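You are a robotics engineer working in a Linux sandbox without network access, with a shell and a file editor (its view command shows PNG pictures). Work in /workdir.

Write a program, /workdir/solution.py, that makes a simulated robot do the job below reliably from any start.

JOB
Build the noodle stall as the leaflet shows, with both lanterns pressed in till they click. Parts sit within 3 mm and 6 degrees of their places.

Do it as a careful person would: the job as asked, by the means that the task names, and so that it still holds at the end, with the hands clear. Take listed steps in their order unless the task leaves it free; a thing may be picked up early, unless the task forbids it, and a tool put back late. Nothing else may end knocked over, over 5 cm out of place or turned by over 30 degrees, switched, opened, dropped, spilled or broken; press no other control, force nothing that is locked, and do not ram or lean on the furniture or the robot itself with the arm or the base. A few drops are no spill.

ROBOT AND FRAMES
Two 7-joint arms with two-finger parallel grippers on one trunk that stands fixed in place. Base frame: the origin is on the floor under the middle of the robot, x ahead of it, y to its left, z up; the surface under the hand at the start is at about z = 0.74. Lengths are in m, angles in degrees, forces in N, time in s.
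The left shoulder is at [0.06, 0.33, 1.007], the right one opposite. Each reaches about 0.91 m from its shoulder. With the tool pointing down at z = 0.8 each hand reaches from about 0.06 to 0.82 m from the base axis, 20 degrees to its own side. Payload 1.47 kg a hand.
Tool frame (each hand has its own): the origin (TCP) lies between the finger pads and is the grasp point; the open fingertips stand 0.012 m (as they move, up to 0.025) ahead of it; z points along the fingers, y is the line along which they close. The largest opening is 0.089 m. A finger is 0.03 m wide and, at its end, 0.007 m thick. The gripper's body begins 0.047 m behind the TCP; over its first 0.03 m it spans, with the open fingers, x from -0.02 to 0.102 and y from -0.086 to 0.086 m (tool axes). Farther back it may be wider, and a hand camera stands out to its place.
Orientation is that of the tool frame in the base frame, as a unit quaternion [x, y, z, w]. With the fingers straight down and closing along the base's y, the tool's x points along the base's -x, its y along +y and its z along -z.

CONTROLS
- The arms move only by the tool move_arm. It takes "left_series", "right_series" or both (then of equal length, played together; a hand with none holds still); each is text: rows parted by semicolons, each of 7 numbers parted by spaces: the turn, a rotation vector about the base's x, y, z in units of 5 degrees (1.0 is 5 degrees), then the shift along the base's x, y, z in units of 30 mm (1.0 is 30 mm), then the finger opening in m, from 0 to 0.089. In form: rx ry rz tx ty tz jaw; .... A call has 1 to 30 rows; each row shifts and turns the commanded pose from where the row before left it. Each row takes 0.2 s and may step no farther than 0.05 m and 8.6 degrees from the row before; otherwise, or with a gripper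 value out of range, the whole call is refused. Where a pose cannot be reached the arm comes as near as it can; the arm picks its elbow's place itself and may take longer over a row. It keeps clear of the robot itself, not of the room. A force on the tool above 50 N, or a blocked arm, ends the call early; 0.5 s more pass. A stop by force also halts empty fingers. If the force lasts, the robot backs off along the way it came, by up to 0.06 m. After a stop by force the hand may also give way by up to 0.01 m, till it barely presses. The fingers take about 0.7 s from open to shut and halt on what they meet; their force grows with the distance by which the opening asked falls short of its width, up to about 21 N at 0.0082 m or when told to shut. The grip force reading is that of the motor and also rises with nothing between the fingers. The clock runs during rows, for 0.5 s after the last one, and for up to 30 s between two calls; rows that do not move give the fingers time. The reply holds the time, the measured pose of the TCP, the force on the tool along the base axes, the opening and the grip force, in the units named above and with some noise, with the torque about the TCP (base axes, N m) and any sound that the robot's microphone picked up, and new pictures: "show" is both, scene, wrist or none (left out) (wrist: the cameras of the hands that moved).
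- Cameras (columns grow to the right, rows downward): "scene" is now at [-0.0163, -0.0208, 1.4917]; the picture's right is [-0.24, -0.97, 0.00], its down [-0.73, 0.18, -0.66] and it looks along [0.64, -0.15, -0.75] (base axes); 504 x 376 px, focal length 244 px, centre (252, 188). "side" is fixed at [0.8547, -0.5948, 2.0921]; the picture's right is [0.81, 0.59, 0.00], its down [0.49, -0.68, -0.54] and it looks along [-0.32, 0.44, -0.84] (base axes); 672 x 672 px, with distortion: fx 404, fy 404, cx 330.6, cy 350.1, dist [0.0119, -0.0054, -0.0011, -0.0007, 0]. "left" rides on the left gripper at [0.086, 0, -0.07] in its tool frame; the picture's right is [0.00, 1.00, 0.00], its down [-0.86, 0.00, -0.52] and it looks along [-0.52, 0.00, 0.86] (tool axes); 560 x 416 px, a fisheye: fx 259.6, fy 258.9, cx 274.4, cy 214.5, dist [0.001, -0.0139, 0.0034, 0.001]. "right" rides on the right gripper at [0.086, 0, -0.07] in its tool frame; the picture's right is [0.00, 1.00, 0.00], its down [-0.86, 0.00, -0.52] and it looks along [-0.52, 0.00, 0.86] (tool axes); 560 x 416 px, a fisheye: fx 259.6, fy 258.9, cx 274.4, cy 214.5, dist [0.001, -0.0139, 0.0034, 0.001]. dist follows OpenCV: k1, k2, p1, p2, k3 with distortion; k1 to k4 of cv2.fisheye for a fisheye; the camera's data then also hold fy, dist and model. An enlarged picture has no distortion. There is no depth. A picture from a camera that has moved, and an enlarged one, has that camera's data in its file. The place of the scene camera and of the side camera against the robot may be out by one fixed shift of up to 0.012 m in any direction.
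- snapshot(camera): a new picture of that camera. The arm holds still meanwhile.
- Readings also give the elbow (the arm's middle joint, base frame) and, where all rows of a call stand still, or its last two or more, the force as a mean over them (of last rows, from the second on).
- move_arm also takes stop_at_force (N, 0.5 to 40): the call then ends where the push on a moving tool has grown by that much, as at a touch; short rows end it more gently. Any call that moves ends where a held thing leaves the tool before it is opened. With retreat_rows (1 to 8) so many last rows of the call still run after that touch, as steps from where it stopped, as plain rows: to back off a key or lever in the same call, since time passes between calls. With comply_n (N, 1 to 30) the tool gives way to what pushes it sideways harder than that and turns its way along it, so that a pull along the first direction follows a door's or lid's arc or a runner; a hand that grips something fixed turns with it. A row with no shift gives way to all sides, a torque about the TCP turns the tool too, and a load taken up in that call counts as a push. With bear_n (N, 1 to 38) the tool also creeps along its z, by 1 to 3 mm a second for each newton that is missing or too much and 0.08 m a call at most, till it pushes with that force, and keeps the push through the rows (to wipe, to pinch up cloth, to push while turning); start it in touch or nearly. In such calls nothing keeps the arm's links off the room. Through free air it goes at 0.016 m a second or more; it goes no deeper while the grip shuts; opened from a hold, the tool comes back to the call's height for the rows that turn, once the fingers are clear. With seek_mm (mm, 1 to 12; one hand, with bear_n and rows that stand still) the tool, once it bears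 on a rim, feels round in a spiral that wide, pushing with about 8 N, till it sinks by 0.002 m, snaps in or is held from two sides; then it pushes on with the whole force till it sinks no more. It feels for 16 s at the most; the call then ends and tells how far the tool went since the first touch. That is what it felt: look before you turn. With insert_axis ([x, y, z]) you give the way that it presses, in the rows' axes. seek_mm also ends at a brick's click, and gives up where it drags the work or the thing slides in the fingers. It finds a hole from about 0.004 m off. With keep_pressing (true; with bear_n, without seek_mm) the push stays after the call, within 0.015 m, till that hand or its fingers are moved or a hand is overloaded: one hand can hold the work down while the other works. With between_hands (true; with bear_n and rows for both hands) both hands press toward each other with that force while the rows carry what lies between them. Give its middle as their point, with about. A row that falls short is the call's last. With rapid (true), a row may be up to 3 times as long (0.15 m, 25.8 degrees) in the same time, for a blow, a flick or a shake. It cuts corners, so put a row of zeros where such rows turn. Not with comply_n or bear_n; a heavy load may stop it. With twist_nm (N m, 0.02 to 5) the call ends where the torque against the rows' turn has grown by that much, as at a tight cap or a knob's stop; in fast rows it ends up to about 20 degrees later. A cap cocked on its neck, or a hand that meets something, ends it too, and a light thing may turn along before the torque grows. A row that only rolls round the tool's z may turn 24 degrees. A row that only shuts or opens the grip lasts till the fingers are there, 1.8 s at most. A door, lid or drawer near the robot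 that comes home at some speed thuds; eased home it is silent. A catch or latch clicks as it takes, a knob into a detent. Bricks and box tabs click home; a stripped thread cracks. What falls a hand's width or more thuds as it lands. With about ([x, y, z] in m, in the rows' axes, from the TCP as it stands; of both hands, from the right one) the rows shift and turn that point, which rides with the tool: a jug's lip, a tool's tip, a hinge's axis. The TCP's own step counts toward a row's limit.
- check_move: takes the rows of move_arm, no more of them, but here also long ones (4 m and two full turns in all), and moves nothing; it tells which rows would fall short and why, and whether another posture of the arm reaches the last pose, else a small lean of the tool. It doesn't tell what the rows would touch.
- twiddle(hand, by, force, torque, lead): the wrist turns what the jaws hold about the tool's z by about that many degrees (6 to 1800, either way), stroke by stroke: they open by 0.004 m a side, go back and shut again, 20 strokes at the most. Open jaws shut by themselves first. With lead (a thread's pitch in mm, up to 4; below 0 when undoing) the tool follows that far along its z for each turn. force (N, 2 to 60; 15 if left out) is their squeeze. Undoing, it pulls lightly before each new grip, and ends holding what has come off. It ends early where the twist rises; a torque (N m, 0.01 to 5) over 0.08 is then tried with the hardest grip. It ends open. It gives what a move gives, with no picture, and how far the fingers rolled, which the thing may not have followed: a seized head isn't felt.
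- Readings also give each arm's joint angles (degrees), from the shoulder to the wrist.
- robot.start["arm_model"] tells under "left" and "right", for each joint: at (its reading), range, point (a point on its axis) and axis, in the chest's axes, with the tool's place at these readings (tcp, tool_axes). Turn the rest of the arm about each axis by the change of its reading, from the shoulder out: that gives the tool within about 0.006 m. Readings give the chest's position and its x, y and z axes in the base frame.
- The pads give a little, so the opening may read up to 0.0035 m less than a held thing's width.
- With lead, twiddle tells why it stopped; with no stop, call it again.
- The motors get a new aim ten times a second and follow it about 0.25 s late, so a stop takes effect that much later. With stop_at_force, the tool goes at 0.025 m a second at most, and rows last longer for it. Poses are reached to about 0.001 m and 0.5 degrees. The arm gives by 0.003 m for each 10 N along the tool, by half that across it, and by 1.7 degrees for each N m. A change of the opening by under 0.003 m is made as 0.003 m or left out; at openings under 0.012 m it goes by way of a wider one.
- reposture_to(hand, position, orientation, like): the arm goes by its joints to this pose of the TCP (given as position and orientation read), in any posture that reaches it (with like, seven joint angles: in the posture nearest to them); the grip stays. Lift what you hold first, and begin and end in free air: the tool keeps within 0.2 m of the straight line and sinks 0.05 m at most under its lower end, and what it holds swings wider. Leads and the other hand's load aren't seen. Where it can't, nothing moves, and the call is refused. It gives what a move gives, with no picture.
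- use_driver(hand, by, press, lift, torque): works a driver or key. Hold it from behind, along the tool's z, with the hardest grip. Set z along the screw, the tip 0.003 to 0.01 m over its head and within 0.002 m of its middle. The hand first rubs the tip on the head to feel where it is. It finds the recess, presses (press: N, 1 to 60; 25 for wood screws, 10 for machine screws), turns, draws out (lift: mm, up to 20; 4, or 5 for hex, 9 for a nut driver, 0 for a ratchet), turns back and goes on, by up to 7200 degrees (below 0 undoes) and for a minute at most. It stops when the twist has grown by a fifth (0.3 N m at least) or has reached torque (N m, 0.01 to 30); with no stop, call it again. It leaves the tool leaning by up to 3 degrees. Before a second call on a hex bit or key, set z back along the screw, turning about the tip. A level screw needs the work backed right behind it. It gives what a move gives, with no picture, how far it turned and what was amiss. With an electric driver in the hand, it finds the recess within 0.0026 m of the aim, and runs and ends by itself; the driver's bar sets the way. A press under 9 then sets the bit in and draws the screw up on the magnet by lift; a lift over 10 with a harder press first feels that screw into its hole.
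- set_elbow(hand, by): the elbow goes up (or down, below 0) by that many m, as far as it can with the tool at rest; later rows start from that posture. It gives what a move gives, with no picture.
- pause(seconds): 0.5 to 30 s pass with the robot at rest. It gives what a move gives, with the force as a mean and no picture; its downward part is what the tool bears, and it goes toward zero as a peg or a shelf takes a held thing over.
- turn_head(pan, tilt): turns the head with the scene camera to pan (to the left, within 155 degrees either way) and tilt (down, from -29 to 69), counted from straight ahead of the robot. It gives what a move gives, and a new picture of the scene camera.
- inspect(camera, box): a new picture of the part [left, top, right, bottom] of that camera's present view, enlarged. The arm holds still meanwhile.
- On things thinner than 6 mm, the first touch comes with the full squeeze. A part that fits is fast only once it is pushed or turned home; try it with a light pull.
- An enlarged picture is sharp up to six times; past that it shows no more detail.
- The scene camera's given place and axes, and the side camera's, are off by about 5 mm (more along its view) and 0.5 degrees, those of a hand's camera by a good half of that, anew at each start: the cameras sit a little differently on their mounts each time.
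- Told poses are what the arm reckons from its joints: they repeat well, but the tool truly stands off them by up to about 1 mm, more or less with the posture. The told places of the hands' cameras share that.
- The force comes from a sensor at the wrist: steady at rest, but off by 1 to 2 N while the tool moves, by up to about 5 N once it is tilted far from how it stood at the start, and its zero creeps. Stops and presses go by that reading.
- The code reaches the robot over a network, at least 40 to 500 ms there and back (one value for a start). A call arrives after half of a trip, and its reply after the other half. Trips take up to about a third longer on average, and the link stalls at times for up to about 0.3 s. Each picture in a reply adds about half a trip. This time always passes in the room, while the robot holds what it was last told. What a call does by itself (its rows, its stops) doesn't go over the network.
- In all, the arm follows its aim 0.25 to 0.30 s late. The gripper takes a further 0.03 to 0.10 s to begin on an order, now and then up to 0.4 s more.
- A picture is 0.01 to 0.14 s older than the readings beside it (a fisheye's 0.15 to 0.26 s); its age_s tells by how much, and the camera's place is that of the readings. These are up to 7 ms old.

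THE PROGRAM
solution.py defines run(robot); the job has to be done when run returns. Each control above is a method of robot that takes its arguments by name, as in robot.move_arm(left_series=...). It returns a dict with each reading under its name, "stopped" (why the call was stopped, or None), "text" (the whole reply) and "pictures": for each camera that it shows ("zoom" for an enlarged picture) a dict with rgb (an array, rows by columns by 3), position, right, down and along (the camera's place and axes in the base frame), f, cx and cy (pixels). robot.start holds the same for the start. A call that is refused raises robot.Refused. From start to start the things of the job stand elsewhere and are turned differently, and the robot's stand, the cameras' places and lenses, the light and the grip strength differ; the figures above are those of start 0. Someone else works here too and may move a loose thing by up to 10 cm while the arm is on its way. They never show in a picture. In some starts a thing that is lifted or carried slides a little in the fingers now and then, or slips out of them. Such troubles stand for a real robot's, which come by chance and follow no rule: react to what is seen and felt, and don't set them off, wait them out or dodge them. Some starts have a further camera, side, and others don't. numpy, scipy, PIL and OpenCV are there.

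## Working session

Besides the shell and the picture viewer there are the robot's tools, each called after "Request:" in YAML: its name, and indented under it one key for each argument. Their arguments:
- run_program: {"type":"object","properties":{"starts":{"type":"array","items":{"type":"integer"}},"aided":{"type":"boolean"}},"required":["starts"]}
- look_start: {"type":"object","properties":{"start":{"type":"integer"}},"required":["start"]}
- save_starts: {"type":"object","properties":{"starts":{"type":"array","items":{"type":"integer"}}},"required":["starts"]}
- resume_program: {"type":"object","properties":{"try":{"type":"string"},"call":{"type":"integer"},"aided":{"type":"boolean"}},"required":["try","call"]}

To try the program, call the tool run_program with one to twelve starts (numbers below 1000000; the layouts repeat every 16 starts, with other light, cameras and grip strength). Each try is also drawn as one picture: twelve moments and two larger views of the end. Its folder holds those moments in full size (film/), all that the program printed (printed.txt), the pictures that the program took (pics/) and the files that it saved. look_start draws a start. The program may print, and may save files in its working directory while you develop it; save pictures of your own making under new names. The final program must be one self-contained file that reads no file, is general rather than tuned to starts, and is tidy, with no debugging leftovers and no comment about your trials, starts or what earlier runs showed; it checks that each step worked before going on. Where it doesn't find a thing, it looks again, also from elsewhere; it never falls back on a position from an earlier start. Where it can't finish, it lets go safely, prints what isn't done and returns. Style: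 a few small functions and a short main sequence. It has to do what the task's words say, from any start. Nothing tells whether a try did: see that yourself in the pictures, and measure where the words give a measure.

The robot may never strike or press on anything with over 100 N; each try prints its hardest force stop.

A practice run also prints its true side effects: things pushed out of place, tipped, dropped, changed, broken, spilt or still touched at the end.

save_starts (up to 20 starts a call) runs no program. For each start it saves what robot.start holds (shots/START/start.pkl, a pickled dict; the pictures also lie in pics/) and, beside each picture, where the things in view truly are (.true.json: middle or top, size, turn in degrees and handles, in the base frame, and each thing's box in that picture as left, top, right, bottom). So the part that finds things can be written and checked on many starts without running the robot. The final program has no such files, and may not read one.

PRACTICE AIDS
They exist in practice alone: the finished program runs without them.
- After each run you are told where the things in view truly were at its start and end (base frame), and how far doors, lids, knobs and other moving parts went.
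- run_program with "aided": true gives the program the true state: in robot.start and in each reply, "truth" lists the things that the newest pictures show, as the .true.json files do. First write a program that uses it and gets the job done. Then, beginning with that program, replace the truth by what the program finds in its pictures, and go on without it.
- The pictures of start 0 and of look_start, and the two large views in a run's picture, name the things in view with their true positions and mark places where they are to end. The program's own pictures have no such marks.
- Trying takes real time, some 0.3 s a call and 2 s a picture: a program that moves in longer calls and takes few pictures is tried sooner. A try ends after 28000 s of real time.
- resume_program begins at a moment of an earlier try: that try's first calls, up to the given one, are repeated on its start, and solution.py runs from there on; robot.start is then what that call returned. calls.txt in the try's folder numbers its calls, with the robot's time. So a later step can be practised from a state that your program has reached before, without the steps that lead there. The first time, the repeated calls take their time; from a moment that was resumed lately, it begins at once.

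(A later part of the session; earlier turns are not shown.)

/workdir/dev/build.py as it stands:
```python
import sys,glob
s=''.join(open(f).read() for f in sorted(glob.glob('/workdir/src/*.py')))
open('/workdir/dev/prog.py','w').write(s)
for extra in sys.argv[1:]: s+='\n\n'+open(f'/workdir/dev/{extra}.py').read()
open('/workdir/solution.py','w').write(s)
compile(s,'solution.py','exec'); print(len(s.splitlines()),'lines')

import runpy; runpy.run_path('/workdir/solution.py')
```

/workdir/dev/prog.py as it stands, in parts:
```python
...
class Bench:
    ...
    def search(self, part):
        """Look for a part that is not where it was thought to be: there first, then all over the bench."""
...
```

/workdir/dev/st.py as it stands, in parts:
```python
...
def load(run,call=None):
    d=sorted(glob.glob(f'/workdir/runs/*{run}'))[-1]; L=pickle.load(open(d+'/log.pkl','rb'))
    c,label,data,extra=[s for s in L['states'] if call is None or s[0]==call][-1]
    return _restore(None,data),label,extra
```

View /workdir/dev/e1.png

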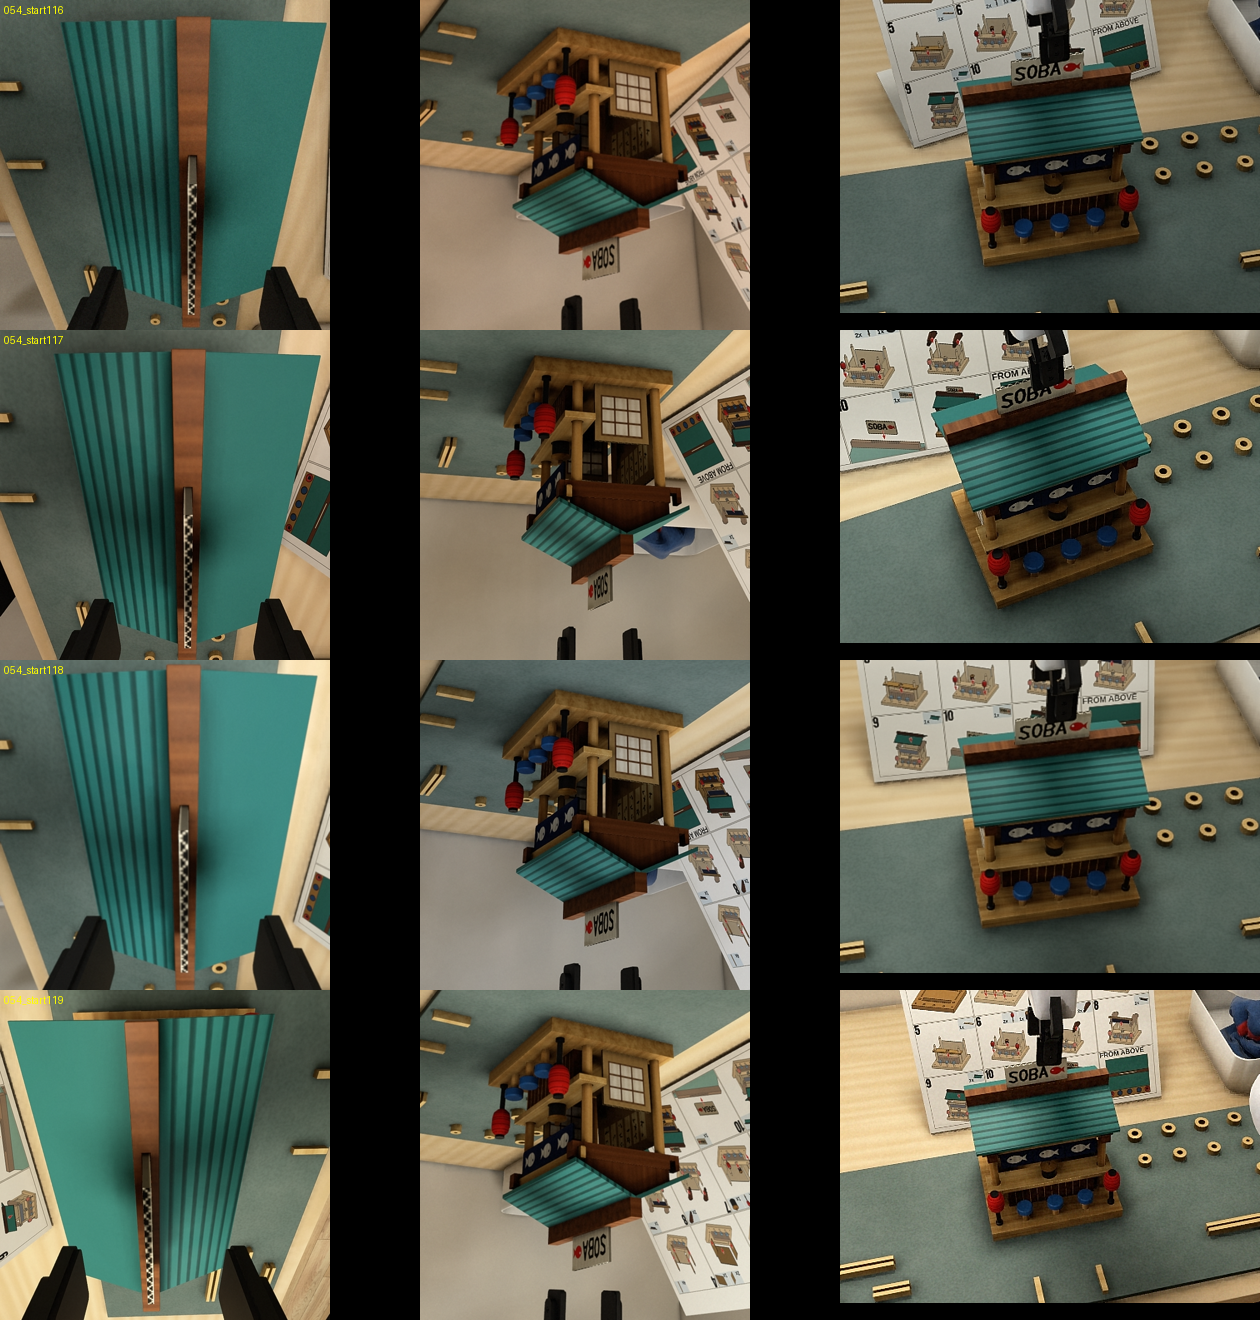

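```bash
cd /workdir/runs; cat > ../dev/end3.py <<'E'
import sys,glob,re
from PIL import Image, ImageDraw
runs=sys.argv[2:]
W,H=400,340
sheet=Image.new('RGB',(W*4,H*((len(runs)+1)//2)))
for r,run in enumerate(runs):
    fs=sorted(glob.glob(f'/workdir/runs/{run}/pics/*_zoom.png'),key=lambda f:int(re.search(r'(\d+)_zoom',f).group(1)))[-4:]
    for c,f in enumerate([fs[2],fs[3]]):
        im=Image.open(f).convert('RGB'); im.thumbnail((W,H))
        if c==0: im=im.rotate(180)
        sheet.paste(im,((2*(r%2)+c)*W,r//2*H))
    ImageDraw.Draw(sheet).text((2*(r%2)*W+4,r//2*H+4),run,fill=(255,255,0))
sheet.save(sys.argv[1])
E
python3 ../dev/end3.py /workdir/dev/e2.png 054_start12{0,1,2,3,4,5,6,7}; cat 054_start125/printed.txt; grep -n -i -E "stop|block|refus" 054_start125/calls.txt | head
```

```text
Trying again: the lantern slipped out of the fingers.
Trying again: the right arm did not get through.
Trying again: the right arm did not get through.
The stall is built.
```

View /workdir/dev/e2.png

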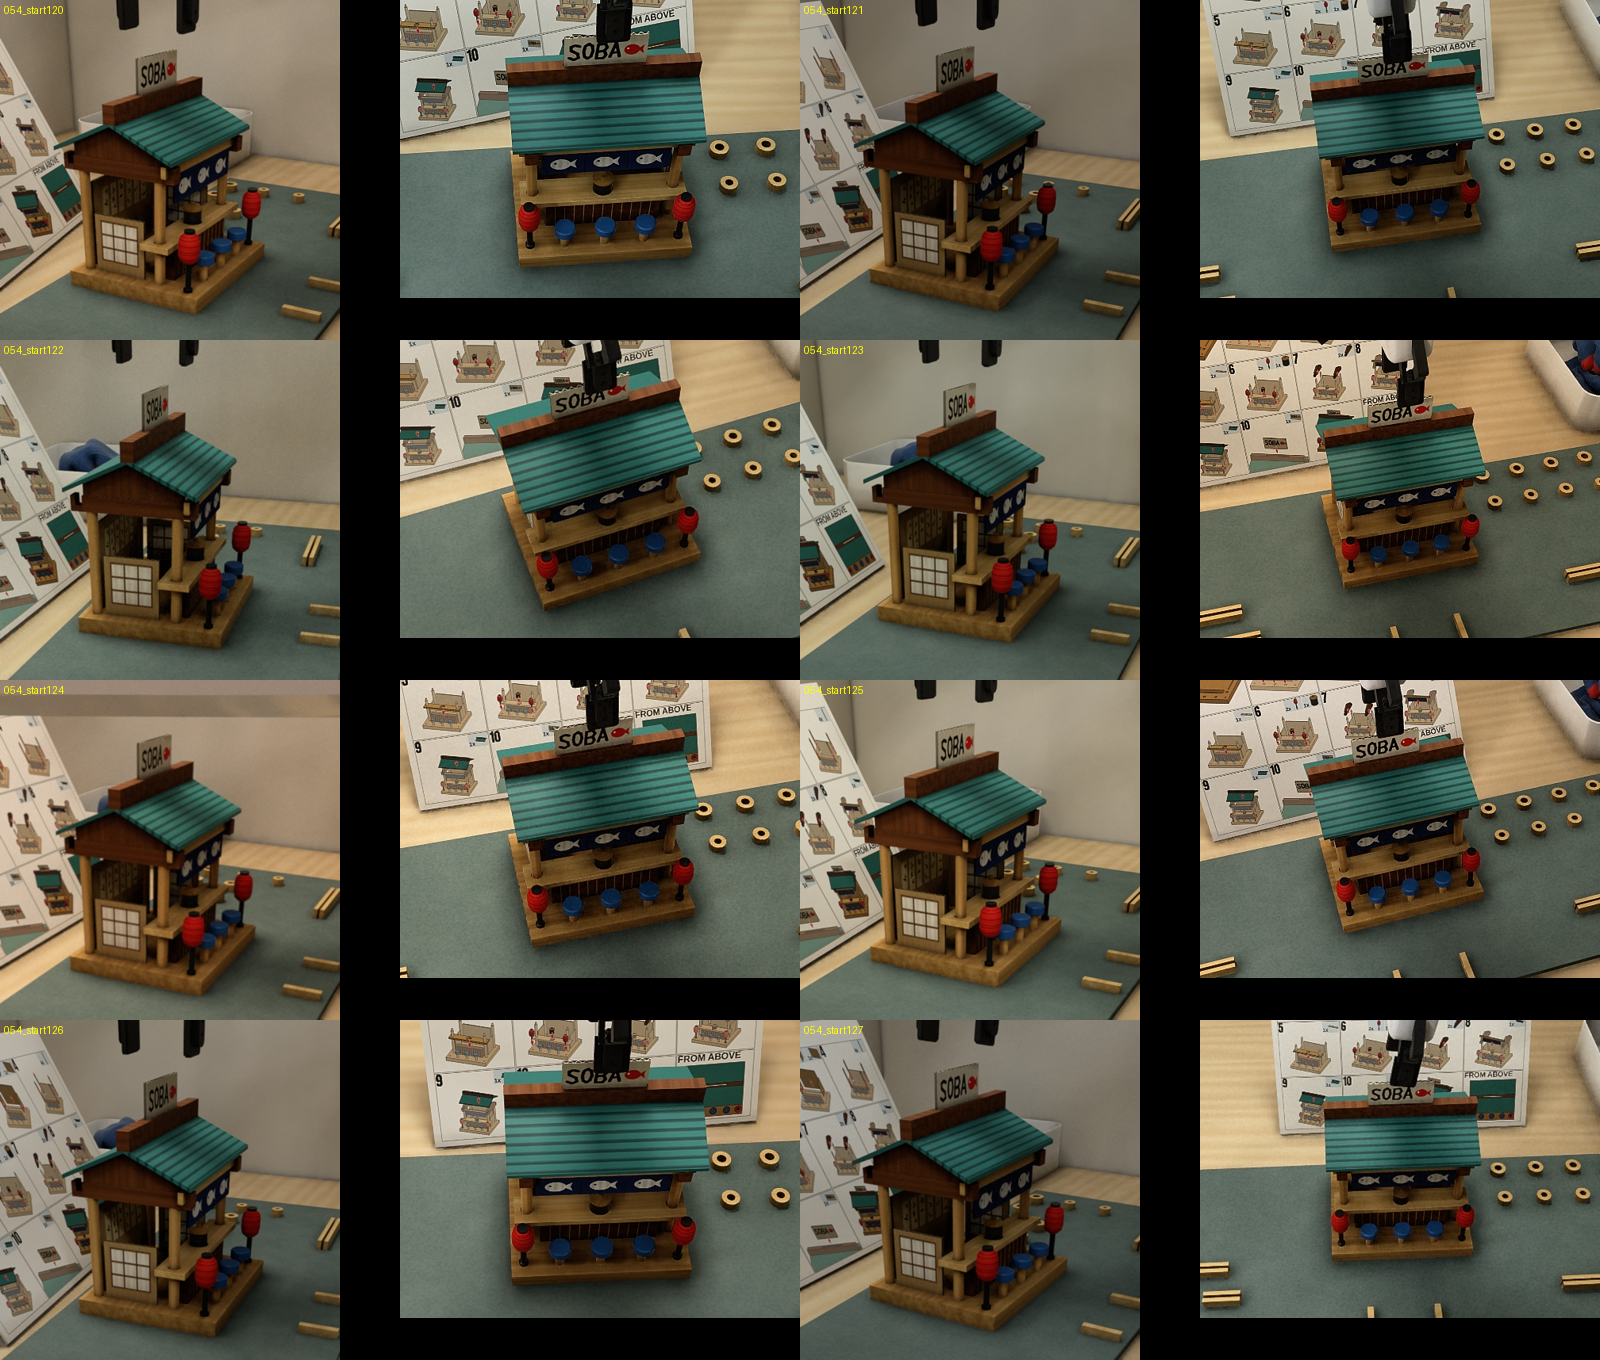

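```bash
cd /workdir/dev; cat lean.py; sed -n 1,80p ../src/c_vision.py
```

```text
# lean.py RUN...: the cards' lean as later pictures show it
from rep import *
for name in sys.argv[1:]:
    r=Run(name); F=r.log['fits']; print(name)
    for i,f in enumerate(F):
        if f['kind']!='base' and len(f['views'])>1 and tuple(f['spread'])==STEADY and F[i-1]['kind']=='base' and (i+1==len(F) or F[i+1]['views']!=f['views']) and f['kind'] in ('menu wall','window wall','post','counter plank','gable beam','curtain','sign'):
            f,t,views,others=r.fit(i); t.T=f['T']; B=[o for o in others if o.kind is BASE][0].T; out=[]
            for o in others+[t]:
                if o.kind in (MENU,WINDOW) and norm((inv(B)@o.T)[:2,3])<100:
                    G=min((B@p for k,p in STEPS if k is o.kind),key=lambda g:norm((g-o.T)[:3,3])); s=Thing(o.kind,G); rest=[x for x in others+[t] if x is not o]
                    for _ in range(2): sup=fit(s,views,rest,(1.5,.5,.3,.3,2,.3),G)
                    out.append(f"{o.kind.name[0]} {s.error(G)[0][0]:5.1f} {rotvec(inv(G)@s.T)[1]:5.1f} ({sup:.2f})")
            print(f"  {f['kind']:14}",' | '.join(out))


# ---------------------------------------------------------------- seeing

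# Colours as (log red/green, log blue/green).
PALETTE = [(WOOD, 0.35, -0.63), (WOOD, 0.38, -0.85), (BROWN, 0.56, -0.52), (BROWN, 0.85, -0.6),
           (RED, 1.7, -0.3), (BLUE, -0.55, 0.38), (BLUE, -0.25, 0.25), (TEAL, -0.75, -0.1), (TEAL, -0.5, -0.07),
           (WHITE, 0.05, -0.05), (MAT, -0.09, -0.14), (PALE, 0.2, -0.32)]

# How far it bears out a model's colour (row) that the picture shows another (column).
AGREEMENT = np.where(np.eye(KNOWN + 1), 1.0, -1.0 * np.isin(range(KNOWN + 1), (MAT, PALE)))
AGREEMENT[BLACK, PALE] = AGREEMENT[WOOD, PALE] = -0.5
AGREEMENT[:, TABLE] = AGREEMENT[:, PALE].clip(None, 0)
AGREEMENT[CARD, [WOOD, PALE]], AGREEMENT[PALE, [WHITE, BLACK, TABLE]] = (1, 0.5), (1, 0.7, 0.3)

# What a colour also looks like in bright light, or where it is printed on.
ALIKE = {BROWN: [WOOD], CARD: [WOOD, WHITE], PALE: [WHITE], WHITE: [WOOD, BROWN, BLUE, RED, TEAL]}


def camera_pose(picture):
    T = pose(np.array(picture["position"]) * 1000)
    axes = np.column_stack([picture[axis] for axis in ("right", "down", "along")])
    T[:3, :3] = Rotation.from_matrix(axes).as_matrix()
    return T


class View:
    """An enlarged picture (these have no distortion) with its camera's pose and what hangs before it."""

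    def __init__(self, picture, T, screens=()):
        self.rgb, self.T, self.screens = picture["rgb"].astype(np.float32), T, list(screens)
        self.f, self.centre = picture["f"], np.array([picture["cx"], picture["cy"]]) - 0.5
        self.size = np.array(self.rgb.shape[1::-1])
        self.tones = cv2.GaussianBlur(16 * np.sqrt(self.rgb + 4), (0, 0), 0.8)

    def project(self, points, camera=None):
        local = carry(inv(self.T if camera is None else camera), points)
        return local[..., :2] / np.maximum(local[..., 2:], 1) * self.f + self.centre

    def shows(self, pixels, border=0):
        inside = (pixels >= border) & (pixels <= self.size - 1 - border)
        return inside[..., 0] & inside[..., 1]

    def on_level(self, pixels, z):
        rays = np.c_[(pixels - self.centre) / self.f, np.ones(len(pixels))] @ self.T[:3, :3].T
        return self.T[:3, 3] + rays * (z - self.T[2, 3]) / np.minimum(rays[:, 2:], -0.01)

    @cached_property
    def names(self):
        """Each pixel's colour name."""
        smooth = cv2.GaussianBlur(self.rgb, (0, 0), 1)
        light = np.log(smooth + 6) + 0.35 * (smooth / 255) ** 4
        red, blue = light[..., 0] - light[..., 1], light[..., 2] - light[..., 1]
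        nearest = np.argmin([(red - r) ** 2 + (blue - b) ** 2 for _, r, b in PALETTE], 0)
        names = np.array([name for name, _, _ in PALETTE], np.uint8)[nearest]
        bright = smooth.max(2)
        dark = bright < np.maximum(cv2.blur(bright, (25, 25)) * 0.65, np.where(names == WHITE, 70, 28))
        names[dark & np.isin(names, (WHITE, MAT, PALE))] = BLACK
        names[(bright > 210) & (names == BROWN)] = WOOD
        return names

    def colours(self, known):
        """The colour names, with KNOWN where a known thing stands that is not the mat."""
        mask = np.zeros_like(self.names)
        for thing in known + self.screens:
            for solid in thing.shape.solids:
                corners = carry(thing.T, solid.corners)
                corners = corners[dot(corners - self.T[:3, 3], self.T[:3, 2]) > 15]
                if len(corners) and solid.colour != MAT:
                    hull = cv2.convexHull(self.project(corners).round().astype(np.int32))
                    alike = np.isin(self.names, (solid.colour, BLACK, PALE, *ALIKE.get(solid.colour, ())))
                    mask |= cv2.polylines(cv2.fillConvexPoly(0 * mask, hull, 1), [hull], True, 1, 4) & alike
        return np.where(mask, KNOWN, self.names)

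    def contrast(self, pixels, normals, reach):
        """The strength of edges across each normal, from -reach to reach pixels."""
        line = pixels[:, None] + np.arange(-reach - 1, reach + 2)[:, None] * normals[:, None]
        aside = normals[:, None, ::-1] * (1.5, -1.5)
        tones = sum(cv2.remap(self.tones, (line + k * aside).astype(np.float32), None, cv2.INTER_LINEAR,
                              borderMode=cv2.BORDER_REPLICATE) for k in (-1, 0, 1))
```

View /workdir/runs/054_start125/film.png

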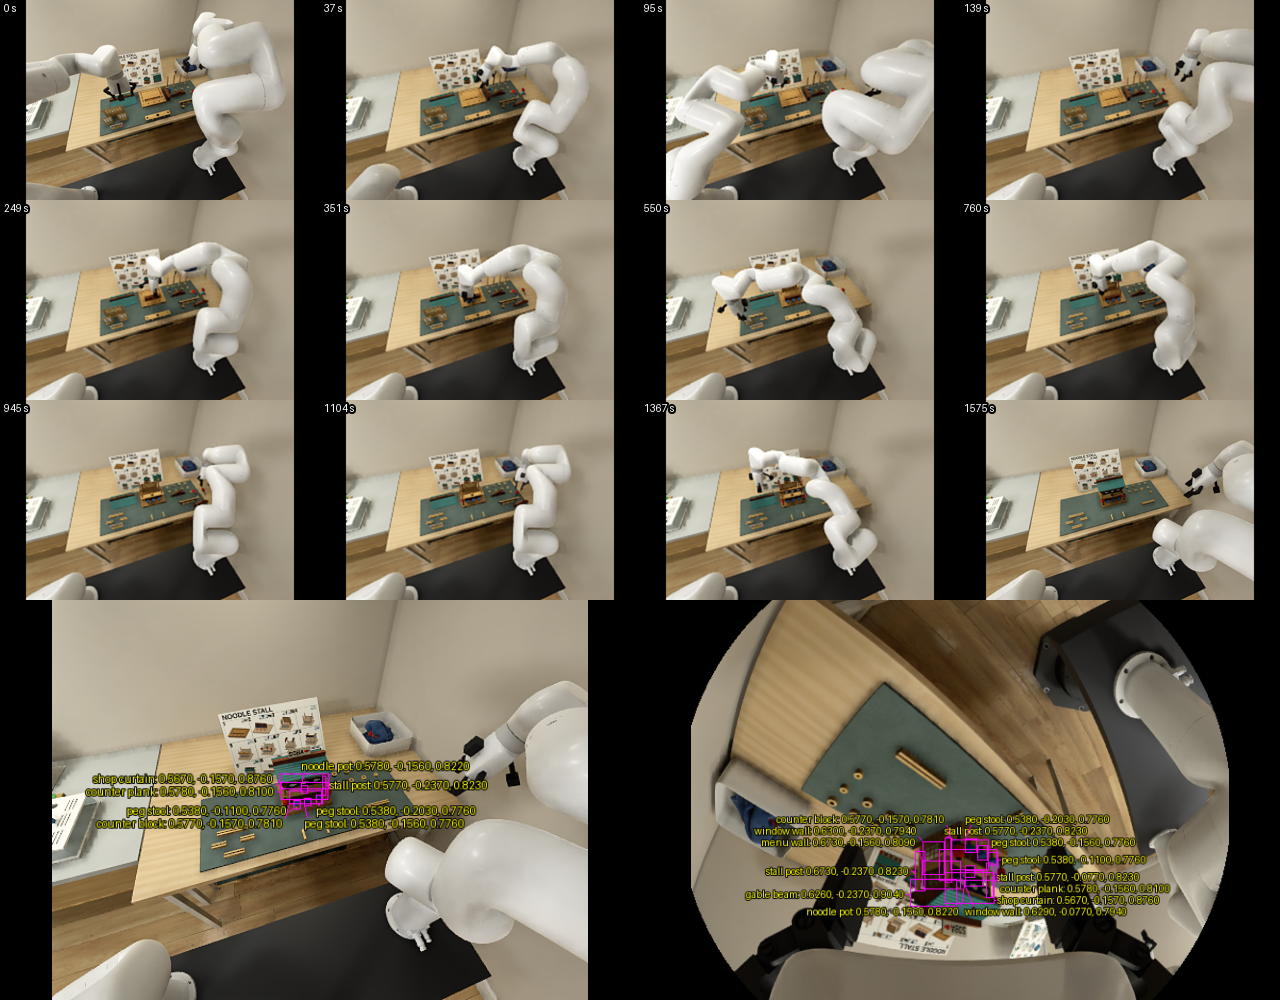

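```bash
cd /workdir/runs/054_start125; head -5 calls.txt; python3 - <<'E'
import re,json,glob
calls=[l.split() for l in open('calls.txt') if l[0].isdigit()]
s=''
for c in calls:
    if 900<float(c[1])<1300:
        s+=f"{c[0]}:{c[3][0:2]}@{float(c[1]):.0f} "
print(s)
E
ls pics | grep png | sed -n '150,260p' | tr '\n' ' '
```

```text
1 0.1 s inspect
2 0.5 s inspect
3 2.8 s move_arm
4 4.5 s move_arm
5 5.5 s check_move
555:mo@900 556:mo@903 557:mo@904 558:mo@906 559:ch@907 560:mo@912 561:in@912 562:in@912 563:in@912 564:in@913 565:mo@917 566:mo@919 567:mo@920 568:mo@921 569:mo@926 570:in@926 571:in@926 572:in@926 573:in@927 574:mo@928 575:mo@930 576:mo@932 577:mo@933 578:in@933 579:in@933 580:in@934 581:in@934 582:ch@939 583:mo@945 584:in@945 585:mo@947 586:mo@948 587:mo@949 588:mo@950 589:mo@952 590:mo@955 591:mo@956 592:mo@958 593:ch@960 594:mo@966 595:mo@968 596:in@968 597:in@968 598:in@968 599:in@969 600:mo@973 601:mo@975 602:mo@976 603:mo@977 604:mo@982 605:mo@983 606:mo@986 607:mo@987 608:mo@988 609:mo@989 610:mo@990 611:mo@991 612:mo@993 613:mo@995 614:mo@996 615:in@996 616:in@996 617:in@997 618:in@997 619:ch@1013 620:mo@1019 621:mo@1024 622:in@1024 623:mo@1026 624:mo@1027 625:mo@1029 626:mo@1032 627:mo@1033 628:mo@1034 629:mo@1036 630:ch@1037 631:mo@1041 632:mo@1042 633:mo@1044 634:mo@1047 635:mo@1048 636:mo@1050 637:mo@1052 638:mo@1053 639:ch@1054 640:mo@1058 641:in@1058 642:ch@1061 643:mo@1064 644:in@1064 645:mo@1066 646:mo@1067 647:mo@1069 648:mo@1072 649:mo@1073 650:mo@1076 651:ch@1077 652:mo@1078 653:mo@1080 654:ch@1086 655:mo@1089 656:in@1089 657:ch@1098 658:mo@1101 659:in@1101 660:mo@1103 661:mo@1104 662:mo@1106 663:mo@1109 664:mo@1110 665:mo@1112 666:ch@1113 667:mo@1119 668:in@1119 669:in@1120 670:in@1120 671:in@1120 672:mo@1124 673:mo@1126 674:mo@1127 675:mo@1128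 676:mo@1129 677:mo@1130 678:mo@1135 679:mo@1136 680:mo@1138 681:mo@1139 682:mo@1140 683:mo@1141 684:mo@1142 685:mo@1144 686:mo@1146 687:mo@1147 688:mo@1148 689:in@1148 690:in@1148 691:in@1149 692:in@1149 693:ch@1151 694:mo@1155 695:in@1156 696:mo@1157 697:mo@1158 698:mo@1160 699:mo@1163 700:mo@1164 701:mo@1166 702:ch@1167 703:mo@1173 704:in@1173 705:in@1173 706:in@1174 707:in@1174 708:mo@1178 709:mo@1180 710:mo@1181 711:mo@1182 712:mo@1184 713:mo@1185 714:mo@1188 715:mo@1189 716:mo@1192 717:in@1192 718:in@1192 719:in@1192 720:in@1193 721:mo@1195 722:mo@1197 723:mo@1198 724:mo@1200 725:in@1200 726:in@1200 727:in@1201 728:in@1201 729:ch@1202 730:mo@1208 731:in@1208 732:mo@1210 733:mo@1211 734:mo@1213 735:mo@1216 736:mo@1217 737:mo@1219 738:ch@1220 739:mo@1225 740:in@1225 741:in@1226 742:in@1226 743:in@1226 744:mo@1228 745:mo@1231 746:mo@1232 747:mo@1233 748:mo@1234 749:mo@1235 750:mo@1237 751:mo@1238 752:mo@1241 753:mo@1242 754:mo@1245 755:in@1245 756:in@1245 757:in@1245 758:in@1246 759:mo@1247 760:mo@1249 761:mo@1251 762:mo@1252 763:in@1252 764:in@1252 765:in@1253 766:in@1253 767:ch@1255 768:mo@1259 769:in@1259 770:mo@1261 771:mo@1262 772:mo@1264 773:mo@1266 774:mo@1268 775:mo@1270 776:ch@1271 777:mo@1275 778:in@1276 779:in@1276 780:in@1276 781:in@1276 782:mo@1278 783:mo@1282 784:in@1282 785:in@1282 786:in@1282 787:in@1283 788:mo@1285 789:mo@1286 790:mo@1288 791:mo@1289 792:mo@1293 793:in@1294 794:in@1294 795:in@1294 796:in@1294 797:mo@1297 798:mo@1299 
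426_zoom.png 431_zoom.png 432_zoom.png 433_zoom.png 434_zoom.png 437_zoom.png 447_zoom.png 448_zoom.png 449_zoom.png 450_zoom.png 453_zoom.png 454_zoom.png 455_zoom.png 456_zoom.png 462_zoom.png 463_zoom.png 464_zoom.png 465_zoom.png 471_zoom.png 472_zoom.png 473_zoom.png 474_zoom.png 477_zoom.png 485_zoom.png 486_zoom.png 487_zoom.png 488_zoom.png 491_zoom.png 492_zoom.png 493_zoom.png 494_zoom.png 502_zoom.png 503_zoom.png 504_zoom.png 505_zoom.png 510_zoom.png 511_zoom.png 512_zoom.png 513_zoom.png 516_zoom.png 525_zoom.png 526_zoom.png 527_zoom.png 528_zoom.png 531_zoom.png 532_zoom.png 533_zoom.png 534_zoom.png 542_zoom.png 543_zoom.png 544_zoom.png 545_zoom.png 550_zoom.png 551_zoom.png 552_zoom.png 553_zoom.png 556_zoom.png 564_zoom.png 565_zoom.png 566_zoom.png 567_zoom.png 571_zoom.png 572_zoom.png 573_zoom.png 574_zoom.png 588_zoom.png 589_zoom.png 590_zoom.png 591_zoom.png 596_zoom.png 597_zoom.png 598_zoom.png 599_zoom.png 603_zoom.png 612_zoom.png 613_zoom.png 614_zoom.png 615_zoom.png 621_zoom.png 622_zoom.png 623_zoom.png 624_zoom.png 629_zoom.png 630_zoom.png 631_zoom.png 632_zoom.png 636_zoom.png 648_zoom.png 649_zoom.png 650_zoom.png 651_zoom.png 668_zoom.png 669_zoom.png 670_zoom.png 671_zoom.png 675_zoom.png 695_zoom.png 698_zoom.png 710_zoom.png 713_zoom.png 723_zoom.png 724_zoom.png 725_zoom.png 726_zoom.png 744_zoom.png 745_zoom.png 746_zoom.png 747_zoom.png 750_zoom.png 760_zoom.png 761_zoom.png 
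```

```bash
cd /workdir/dev; sed -n 80,297p ../src/c_vision.py
```

```text
                              borderMode=cv2.BORDER_REPLICATE) for k in (-1, 0, 1))
        return norm(tones[:, 2:] - tones[:, :-2], axis=2) / 6


def hidden(points, eye, things):
    """Which points these things hide from the eye."""
    result = np.zeros(len(points), bool)
    for thing in things:
        local, origin = carry(inv(thing.T), points), carry(inv(thing.T), eye)
        rays = unit(local - origin)
        for solid in thing.shape.solids:
            near = ~result & (norm(np.cross(rays, solid.centre - origin), axis=1) < solid.radius)
            if near.any() and solid.depth(origin) < 0:
                result[near] = solid.hides(local[near], origin)
    return result


def visible_edges(thing, view, others):
    """Points on the thing's edges that the view should show, and the edges' normals in the picture."""
    edges, eye = thing.shape.edges, carry(inv(thing.T), view.T[:3, 3])
    facing = dot(edges[:, 2:], unit(eye - edges[:, :1]))
    drawn = (facing.prod(1) < 0) | (facing.max(1) > 0.2) & (dot(edges[:, 2], edges[:, 3]) < 0.85)
    points, ways = along_edges(edges[drawn], 4 * norm(eye - thing.kind.hub) / view.f)
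    points, ahead = carry(thing.T, points), carry(thing.T, points + ways)
    keep = view.shows(view.project(points), 5)
    keep[keep] = ~hidden(points[keep], view.T[:3, 3], [thing] + others + view.screens)
    return points[keep], unit(view.project(ahead[keep]) - view.project(points[keep]))[:, ::-1] * (1, -1)


def nearest_edges(contrast, expected, window):
    """For each row of contrast: the offset of the edge that suits the expected one, and its strength."""
    before, peak, after = contrast[:, :-2], contrast[:, 1:-1], contrast[:, 2:]
    offsets = np.arange(peak.shape[1]) - peak.shape[1] // 2
    offsets = offsets + (0.5 * (before - after) / np.minimum(before - 2 * peak + after, -1e-6)).clip(-1, 1)
    strength = np.where((peak >= before) & (peak > after) & (peak > 2), peak / (peak + 4), 0)
    best = np.argmax(strength * np.exp(-0.5 * ((offsets - expected[:, None]) / window) ** 2), 1)
    rows = np.arange(len(best))
    return offsets[rows, best], strength[rows, best]


def best_match(contrast, jacobian, weights, spread):
    """The step within the spread that lays the most model points on edges."""
    rng, step = np.random.default_rng(0), np.zeros(len(spread))
    chosen = np.searchsorted(np.cumsum(weights), np.linspace(0, weights.sum(), 300, endpoint=False))
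    strength, jacobian = (contrast / (contrast + 6))[chosen].astype(np.float32), jacobian[chosen]
    reach = strength.shape[1] // 2
    for share, blur in ((1, 2.5), (0.35, 1.5), (0.12, 0.7)):
        smooth = cv2.GaussianBlur(strength, (0, 1), blur)
        trials = step + rng.normal(size=(3000, len(spread))) * spread * share * rng.uniform(0.1, 1.3, (3000, 1))
        columns = (trials @ jacobian.T + reach).round().clip(0, 2 * reach).astype(int)
        scores = smooth[np.arange(len(smooth)), columns].mean(1) - 0.004 * ((trials / spread) ** 2).sum(1)
        step = trials[np.argmax(scores)]
    return step


def fit(thing, views, others, spread, axes=np.eye(4), camera_spread=(0,) * 6):
    """Move the thing until its edges lie on the pictures' edges; return the share of them that do.

    spread says how far its pose may be off, in shifts along and turns about the given axes.
    With camera_spread, one correction to the views' cameras is found and applied as well.
    """
    frame = pose(thing.hub, rotvec(axes))
    spread = np.r_[spread, camera_spread].astype(float)
    basis, spread = np.eye(12)[spread > 0], spread[spread > 0]
    total = np.zeros(len(spread))

    def motions(step):
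        twist = step @ basis
        return frame @ pose(twist[:3], twist[3:6]) @ inv(frame), pose(twist[6:9], twist[9:])

    nudges = [motions(step) for step in 0.1 * np.eye(len(spread))]
    for reach in (45, 8, 6):
        jacobian, contrast = [], []
        for view in views:
            points, normals = visible_edges(thing, view, others)
            if len(points):
                pixels = view.project(points)
                jacobian.append(np.column_stack([dot(view.project(carry(move, points), view.T @ camera) - pixels,
                                                     normals) * 10 for move, camera in nudges]))
                contrast.append(view.contrast(pixels, normals, reach))
        if sum(map(len, contrast)) < 15:
            return 0.0
        weights = np.concatenate([np.full(len(rows), min(1, 100 / len(rows))) for rows in contrast])
        jacobian, contrast = np.concatenate(jacobian), np.concatenate(contrast)
        step = best_match(contrast, jacobian, weights, spread) if reach > 8 else 0 * total
        for window in (3, 2, 1.5, 1, 1):
            offsets, strength = nearest_edges(contrast, jacobian @ step, window)
            weighted = jacobian.T * strength / (1 + ((offsets - jacobian @ step) / (0.6 * window)) ** 2) ** 2
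            step = np.linalg.solve(weighted @ jacobian + np.diag(spread ** -2),
                                   weighted @ offsets - total / spread ** 2)
        move, camera = motions(step)
        total, thing.T = total + step, move @ thing.T
        for view in views:
            view.T = view.T @ camera
    return np.average((strength > 0) & (np.abs(offsets - jacobian @ step) < 1.2), weights=weights)


def measure(thing, views, others, spreads, axes=np.eye(4), rivals=(), enough=0.78):
    """Fit within the first spread. If that is not enough, try the wider ones and the rival poses and spreads.

    These count only if they do clearly better, and not by hiding the edges that the pictures do not bear out.
    """
    def shown():
        return sum(len(visible_edges(thing, view, others)[0]) for view in views) + 1

    trials = [(thing.T, spread, 0.07) for spread in spreads[1:]] + [(*rival, 0.14) for rival in rivals]
    fit(thing, views, others, spreads[0], axes)
    best, expected = (fit(thing, views, others, spreads[0], axes), thing.T), shown()
    for start, spread, handicap in trials:
        if best[0] < enough:
            thing.T = start
            fit(thing, views[-2:], others, spread, axes)
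            support = fit(thing, views, others, spreads[0], axes) * min(shown() / expected, 1)
            best = max(best, (support - handicap, thing.T), key=first)
    thing.T = best[1]
    return best[0]


def colour_fill(shape, poses, views, colours, stride=1):
    """For each pose, how well the pictures' colours bear the shape out and end where it ends, from -1 to 1."""
    gain, weight = np.zeros(len(poses)), np.full(len(poses), 10 / stride)
    for view, names in zip(views, colours):
        cameras = inv(poses) @ view.T
        pixels = view.project(shape.skin[::stride], cameras)
        facing = (unit(cameras[:, :3, 3] - shape.skin.mean(0)) @ shape.normals[::stride].T).clip(0) * view.shows(pixels)
        seen, around = (cv2.remap(names, places.astype(np.float32), None, cv2.INTER_NEAREST, borderValue=KNOWN)
                        for places in (pixels, 2 * pixels - pixels.mean(1, keepdims=True)))
        own = shape.colours[::stride]
        gain += dot(facing, AGREEMENT[own, seen] - 0.5 * AGREEMENT[own, around].clip(0))
        weight += dot(facing, np.where(seen == KNOWN, 0.3, 1))
    return gain / weight


def patch_pixels(names, colour, widest):
    """Pixels in patches of that colour, or those colours, that are no more than so many pixels wide."""
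    fitting = np.zeros(names.shape, bool)
    for name in np.atleast_1d(colour):
        _, labels, sizes, _ = cv2.connectedComponentsWithStats((names == name).astype(np.uint8))
        fitting |= (sizes[:, 2:4].max(1) < widest)[labels] & (labels > 0)
    return np.argwhere(cv2.erode(fitting.astype(np.uint8), np.ones((3, 3))))[::2, ::-1]


def guesses(kind, rests, views, colours, floor):
    """Likely poses of a loose thing that lies in one of these ways, best first.

    floor gives the height under points (NaN: not there).
    """
    rng, found, size = np.random.default_rng(0), [], np.ptp(kind.shape.corners, axis=0).max()
    grid = size / 12 + 3
    patches = [patch_pixels(names, kind.colour, 2.5 * size * view.f / (view.T[2, 3] - floor(None)))
               for view, names in zip(views, colours)]

    def placed(rest, places):
        at = np.c_[places[:, :2], np.nan_to_num(floor(places), nan=floor(None))]
        return pose(at, places[:, 2:] * Z) @ rest

    def best_of(rest, trials, stride):
        """Of each row of trial places (x, y, yaw) the best, and its fill."""
        places = trials.reshape(-1, 3)
        fills = colour_fill(kind.shape, placed(rest, places), views, colours, stride) - np.isnan(floor(places))
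        fills = fills.reshape(len(trials), -1)
        return trials[np.arange(len(trials)), fills.argmax(1)], fills.max(1)

    def improved(rest, places, share, count, stride):
        steps = rng.normal(size=(len(places), count, 3)) * (grid, grid, 12) * share * (np.arange(count) > 0)[:, None]
        return best_of(rest, places[:, None] + steps, stride)

    for rest in rests:
        height = floor(None) + carry(rest, kind.middle)[2]
        spots = np.concatenate([view.on_level(pixels, height)[:, :2] for view, pixels in zip(views, patches)])
        cells, counts = np.unique((spots[np.isfinite(floor(spots))] / grid).round(), axis=0, return_counts=True)
        upright = abs(rest[2, 2]) > 0.99
        yaws = [0] if upright and kind.round else range(-90, 90 if upright and not kind.twin else 270, 15)
        cells = cells[np.argsort(-counts)[:20000 // len(yaws)]]
        trials = np.array([[(*cell * grid, yaw) for yaw in yaws] for cell in cells])
        if len(trials):
            places, fills = best_of(rest, trials, 5)
            places, fills = improved(rest, places[np.argsort(-fills)[:250]], 0.5, 30, 5)
            distinct = []
            for _ in range(12):
                distinct.append(places[np.argmax(fills)])
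                fills[norm((places - distinct[-1]) / (grid, grid, 30), axis=1) < 1.5] = -2
            places = np.array(distinct)
            for share in (0.5, 0.2):
                places, fills = improved(rest, places, share, 120, 1)
            found += zip(fills, placed(rest, places))
    poses = [T for fill, T in sorted(found, key=first, reverse=True) if fill > 0.1]
    return [T for i, T in enumerate(poses)
            if all(norm(carry(T - other, kind.shape.corners), axis=1).max() > grid for other in poses[:i])]


def ribbing(T, views):
    """How plainly the pictures show rows of tiles on the front slope of a roof in this pose."""
    points = carry(T, [(-x, y, 33.8 - 0.42 * x) for x in range(20, 65) for y in (-60, 0, 60)])
    contrasts = []
    for view in views:
        pixels, above = view.project(points), angle(view.T[:3, 3] - points, Z) < 45
        across = unit(view.project(points + T[:3, 0]) - pixels)
        contrasts.append(view.contrast(pixels, across, 0)[above & view.shows(pixels, 5)])
    return np.median(np.r_[np.concatenate(contrasts).ravel(), 0])


def upside_down(thing, view, others):
    """Whether the edges that tell its foot from its top show more plainly the other way up."""
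    edges = [visible_edges(Thing(thing.kind, T), view, others) for T in (thing.T, thing.overturned())]
    pixels, strengths = [view.project(points) for points, _ in edges], []
    for own, other, (_, normals) in zip(pixels, pixels[::-1], edges):
        telling = norm(own[:, None] - other, axis=2).min(1) > 3
        contrast = view.contrast(own, normals, 1).max(1)[telling]
        strengths.append(np.sum(contrast / (contrast + 6)) / (len(contrast) + 1))
    return strengths[1] > strengths[0] + 0.05


def best_fit(kind, poses, views, spread, least):
    """Fit from each of these poses; the best outcome, or None if too few edges bear it out."""
    trials = [Thing(kind, T) for T in poses]
    supports = [fit(trial, views, [], spread) for trial in trials]
    return trials[np.argmax(supports)].T if max(supports, default=0) > least else None
```

```bash
cd /workdir/runs/054_start125; python3 - <<'E'
import json
from PIL import Image, ImageDraw
ns=[636,648,651,668,671,675,695,698,710,713,723,726]
sheet=Image.new('RGB',(1600,900))
for i,n in enumerate(ns):
    j=json.load(open(f'pics/{n}_zoom.json')); print(n,j['position'],j['along'])
    im=Image.open(f'pics/{n}_zoom.png').convert('RGB'); im.thumbnail((400,300)); sheet.paste(im,(i%4*400,i//4*300))
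    ImageDraw.Draw(sheet).text((i%4*400+4,i//4*300+4),str(n),fill=(255,255,0))
sheet.save('/workdir/dev/m125.png')
E
sed -n '617,660p' calls.txt | tr '\n' ';'; cat /workdir/dev/resume.py | head -40
```

```text
636 [0.6644, -0.6419, 0.8549] [-0.7727, 0.1231, -0.6228]
648 [0.508, -0.0529, 0.9769] [0.413, -0.2393, -0.8787]
651 [-0.0197, -0.0267, 1.4896] [0.606, -0.1962, -0.7709]
668 [0.5103, -0.0507, 0.9855] [0.3601, -0.2674, -0.8938]
671 [-0.0197, -0.0267, 1.4896] [0.606, -0.1962, -0.7709]
675 [0.6072, -0.5076, 0.8815] [-0.5948, -0.1845, -0.7824]
695 [0.5755, -0.5711, 1.043] [-0.288, 0.1659, -0.9432]
698 [0.627, -0.6106, 0.8438] [-0.7401, 0.4966, -0.4535]
710 [0.5769, -0.573, 1.0418] [-0.2885, 0.1658, -0.943]
713 [0.6199, -0.6162, 0.8443] [-0.6959, 0.5344, -0.4796]
723 [0.5248, -0.2555, 0.9725] [0.2208, 0.2266, -0.9487]
726 [-0.0197, -0.0267, 1.4896] [0.606, -0.1962, -0.7709]
617 996.6 s inspect;618 996.9 s inspect;619 1012.7 s check_move;620 1019.4 s move_arm;621 1023.5 s move_arm;622 1023.6 s inspect;623 1025.6 s move_arm;624 1026.6 s move_arm;625 1028.7 s move_arm;626 1031.8 s move_arm;627 1032.8 s move_arm;628 1033.9 s move_arm;629 1036.2 s move_arm;630 1037.4 s check_move;631 1041.0 s move_arm;632 1042.1 s move_arm;633 1043.8 s move_arm;634 1047.0 s move_arm;635 1048.3 s move_arm;636 1050.4 s move_arm;637 1052.0 s move_arm;638 1053.2 s move_arm;639 1054.2 s check_move;640 1057.5 s move_arm;641 1057.7 s inspect;642 1061.2 s check_move;643 1064.3 s move_arm;644 1064.4 s inspect;645 1066.0 s move_arm;646 1067.1 s move_arm;647 1069.2 s move_arm;648 1071.7 s move_arm;649 1073.2 s move_arm;650 1075.5 s move_arm;651 1077.0 s check_move;652 1077.7 s move_arm;653 1080.0 s move_arm;654 1086.2 s check_move;655 1089.3 s move_arm;656 1089.4 s inspect;657 1098.0 s check_move;658 1101.2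 s move_arm;659 1101.4 s inspect;660 1103.0 s move_arm;# usage: resume.py RUN CALL [script]: builds solution.py to go on from the state marked at that call
import sys,glob,pickle,base64,subprocess
d=sorted(glob.glob(f'/workdir/runs/*{sys.argv[1]}'))[-1]; L=pickle.load(open(d+'/log.pkl','rb'))
c,label,data,extra=[s for s in L['states'] if s[0]==int(sys.argv[2])][-1]
body=open(f'/workdir/dev/{sys.argv[3]}.py').read() if len(sys.argv)>3 else '''
def _go(b, label, extra):
    if label == 'insert':
        part = b.busy.load; goal = min((b.base.T @ g for k, g in STEPS if k is part.kind), key=lambda g: norm(g[:3, 3] - extra[0][:3, 3])); insert(b, b.busy, Thing(part.kind, extra[0]).aligned(goal)); let_go(b, b.busy); part.goal = goal
    build(b)
'''
open('/workdir/dev/_r.py','w').write(body+f"\ndef _resumed(robot):\n    _go(_restore(robot, base64.b64decode({base64.b64encode(data)!r})), {label!r}, pickle.loads(base64.b64decode({base64.b64encode(pickle.dumps(extra))!r})))\n")
subprocess.run(['python3','/workdir/dev/build.py','debug','_r'],check=True); print(d.split('/')[-1],c,label)
```

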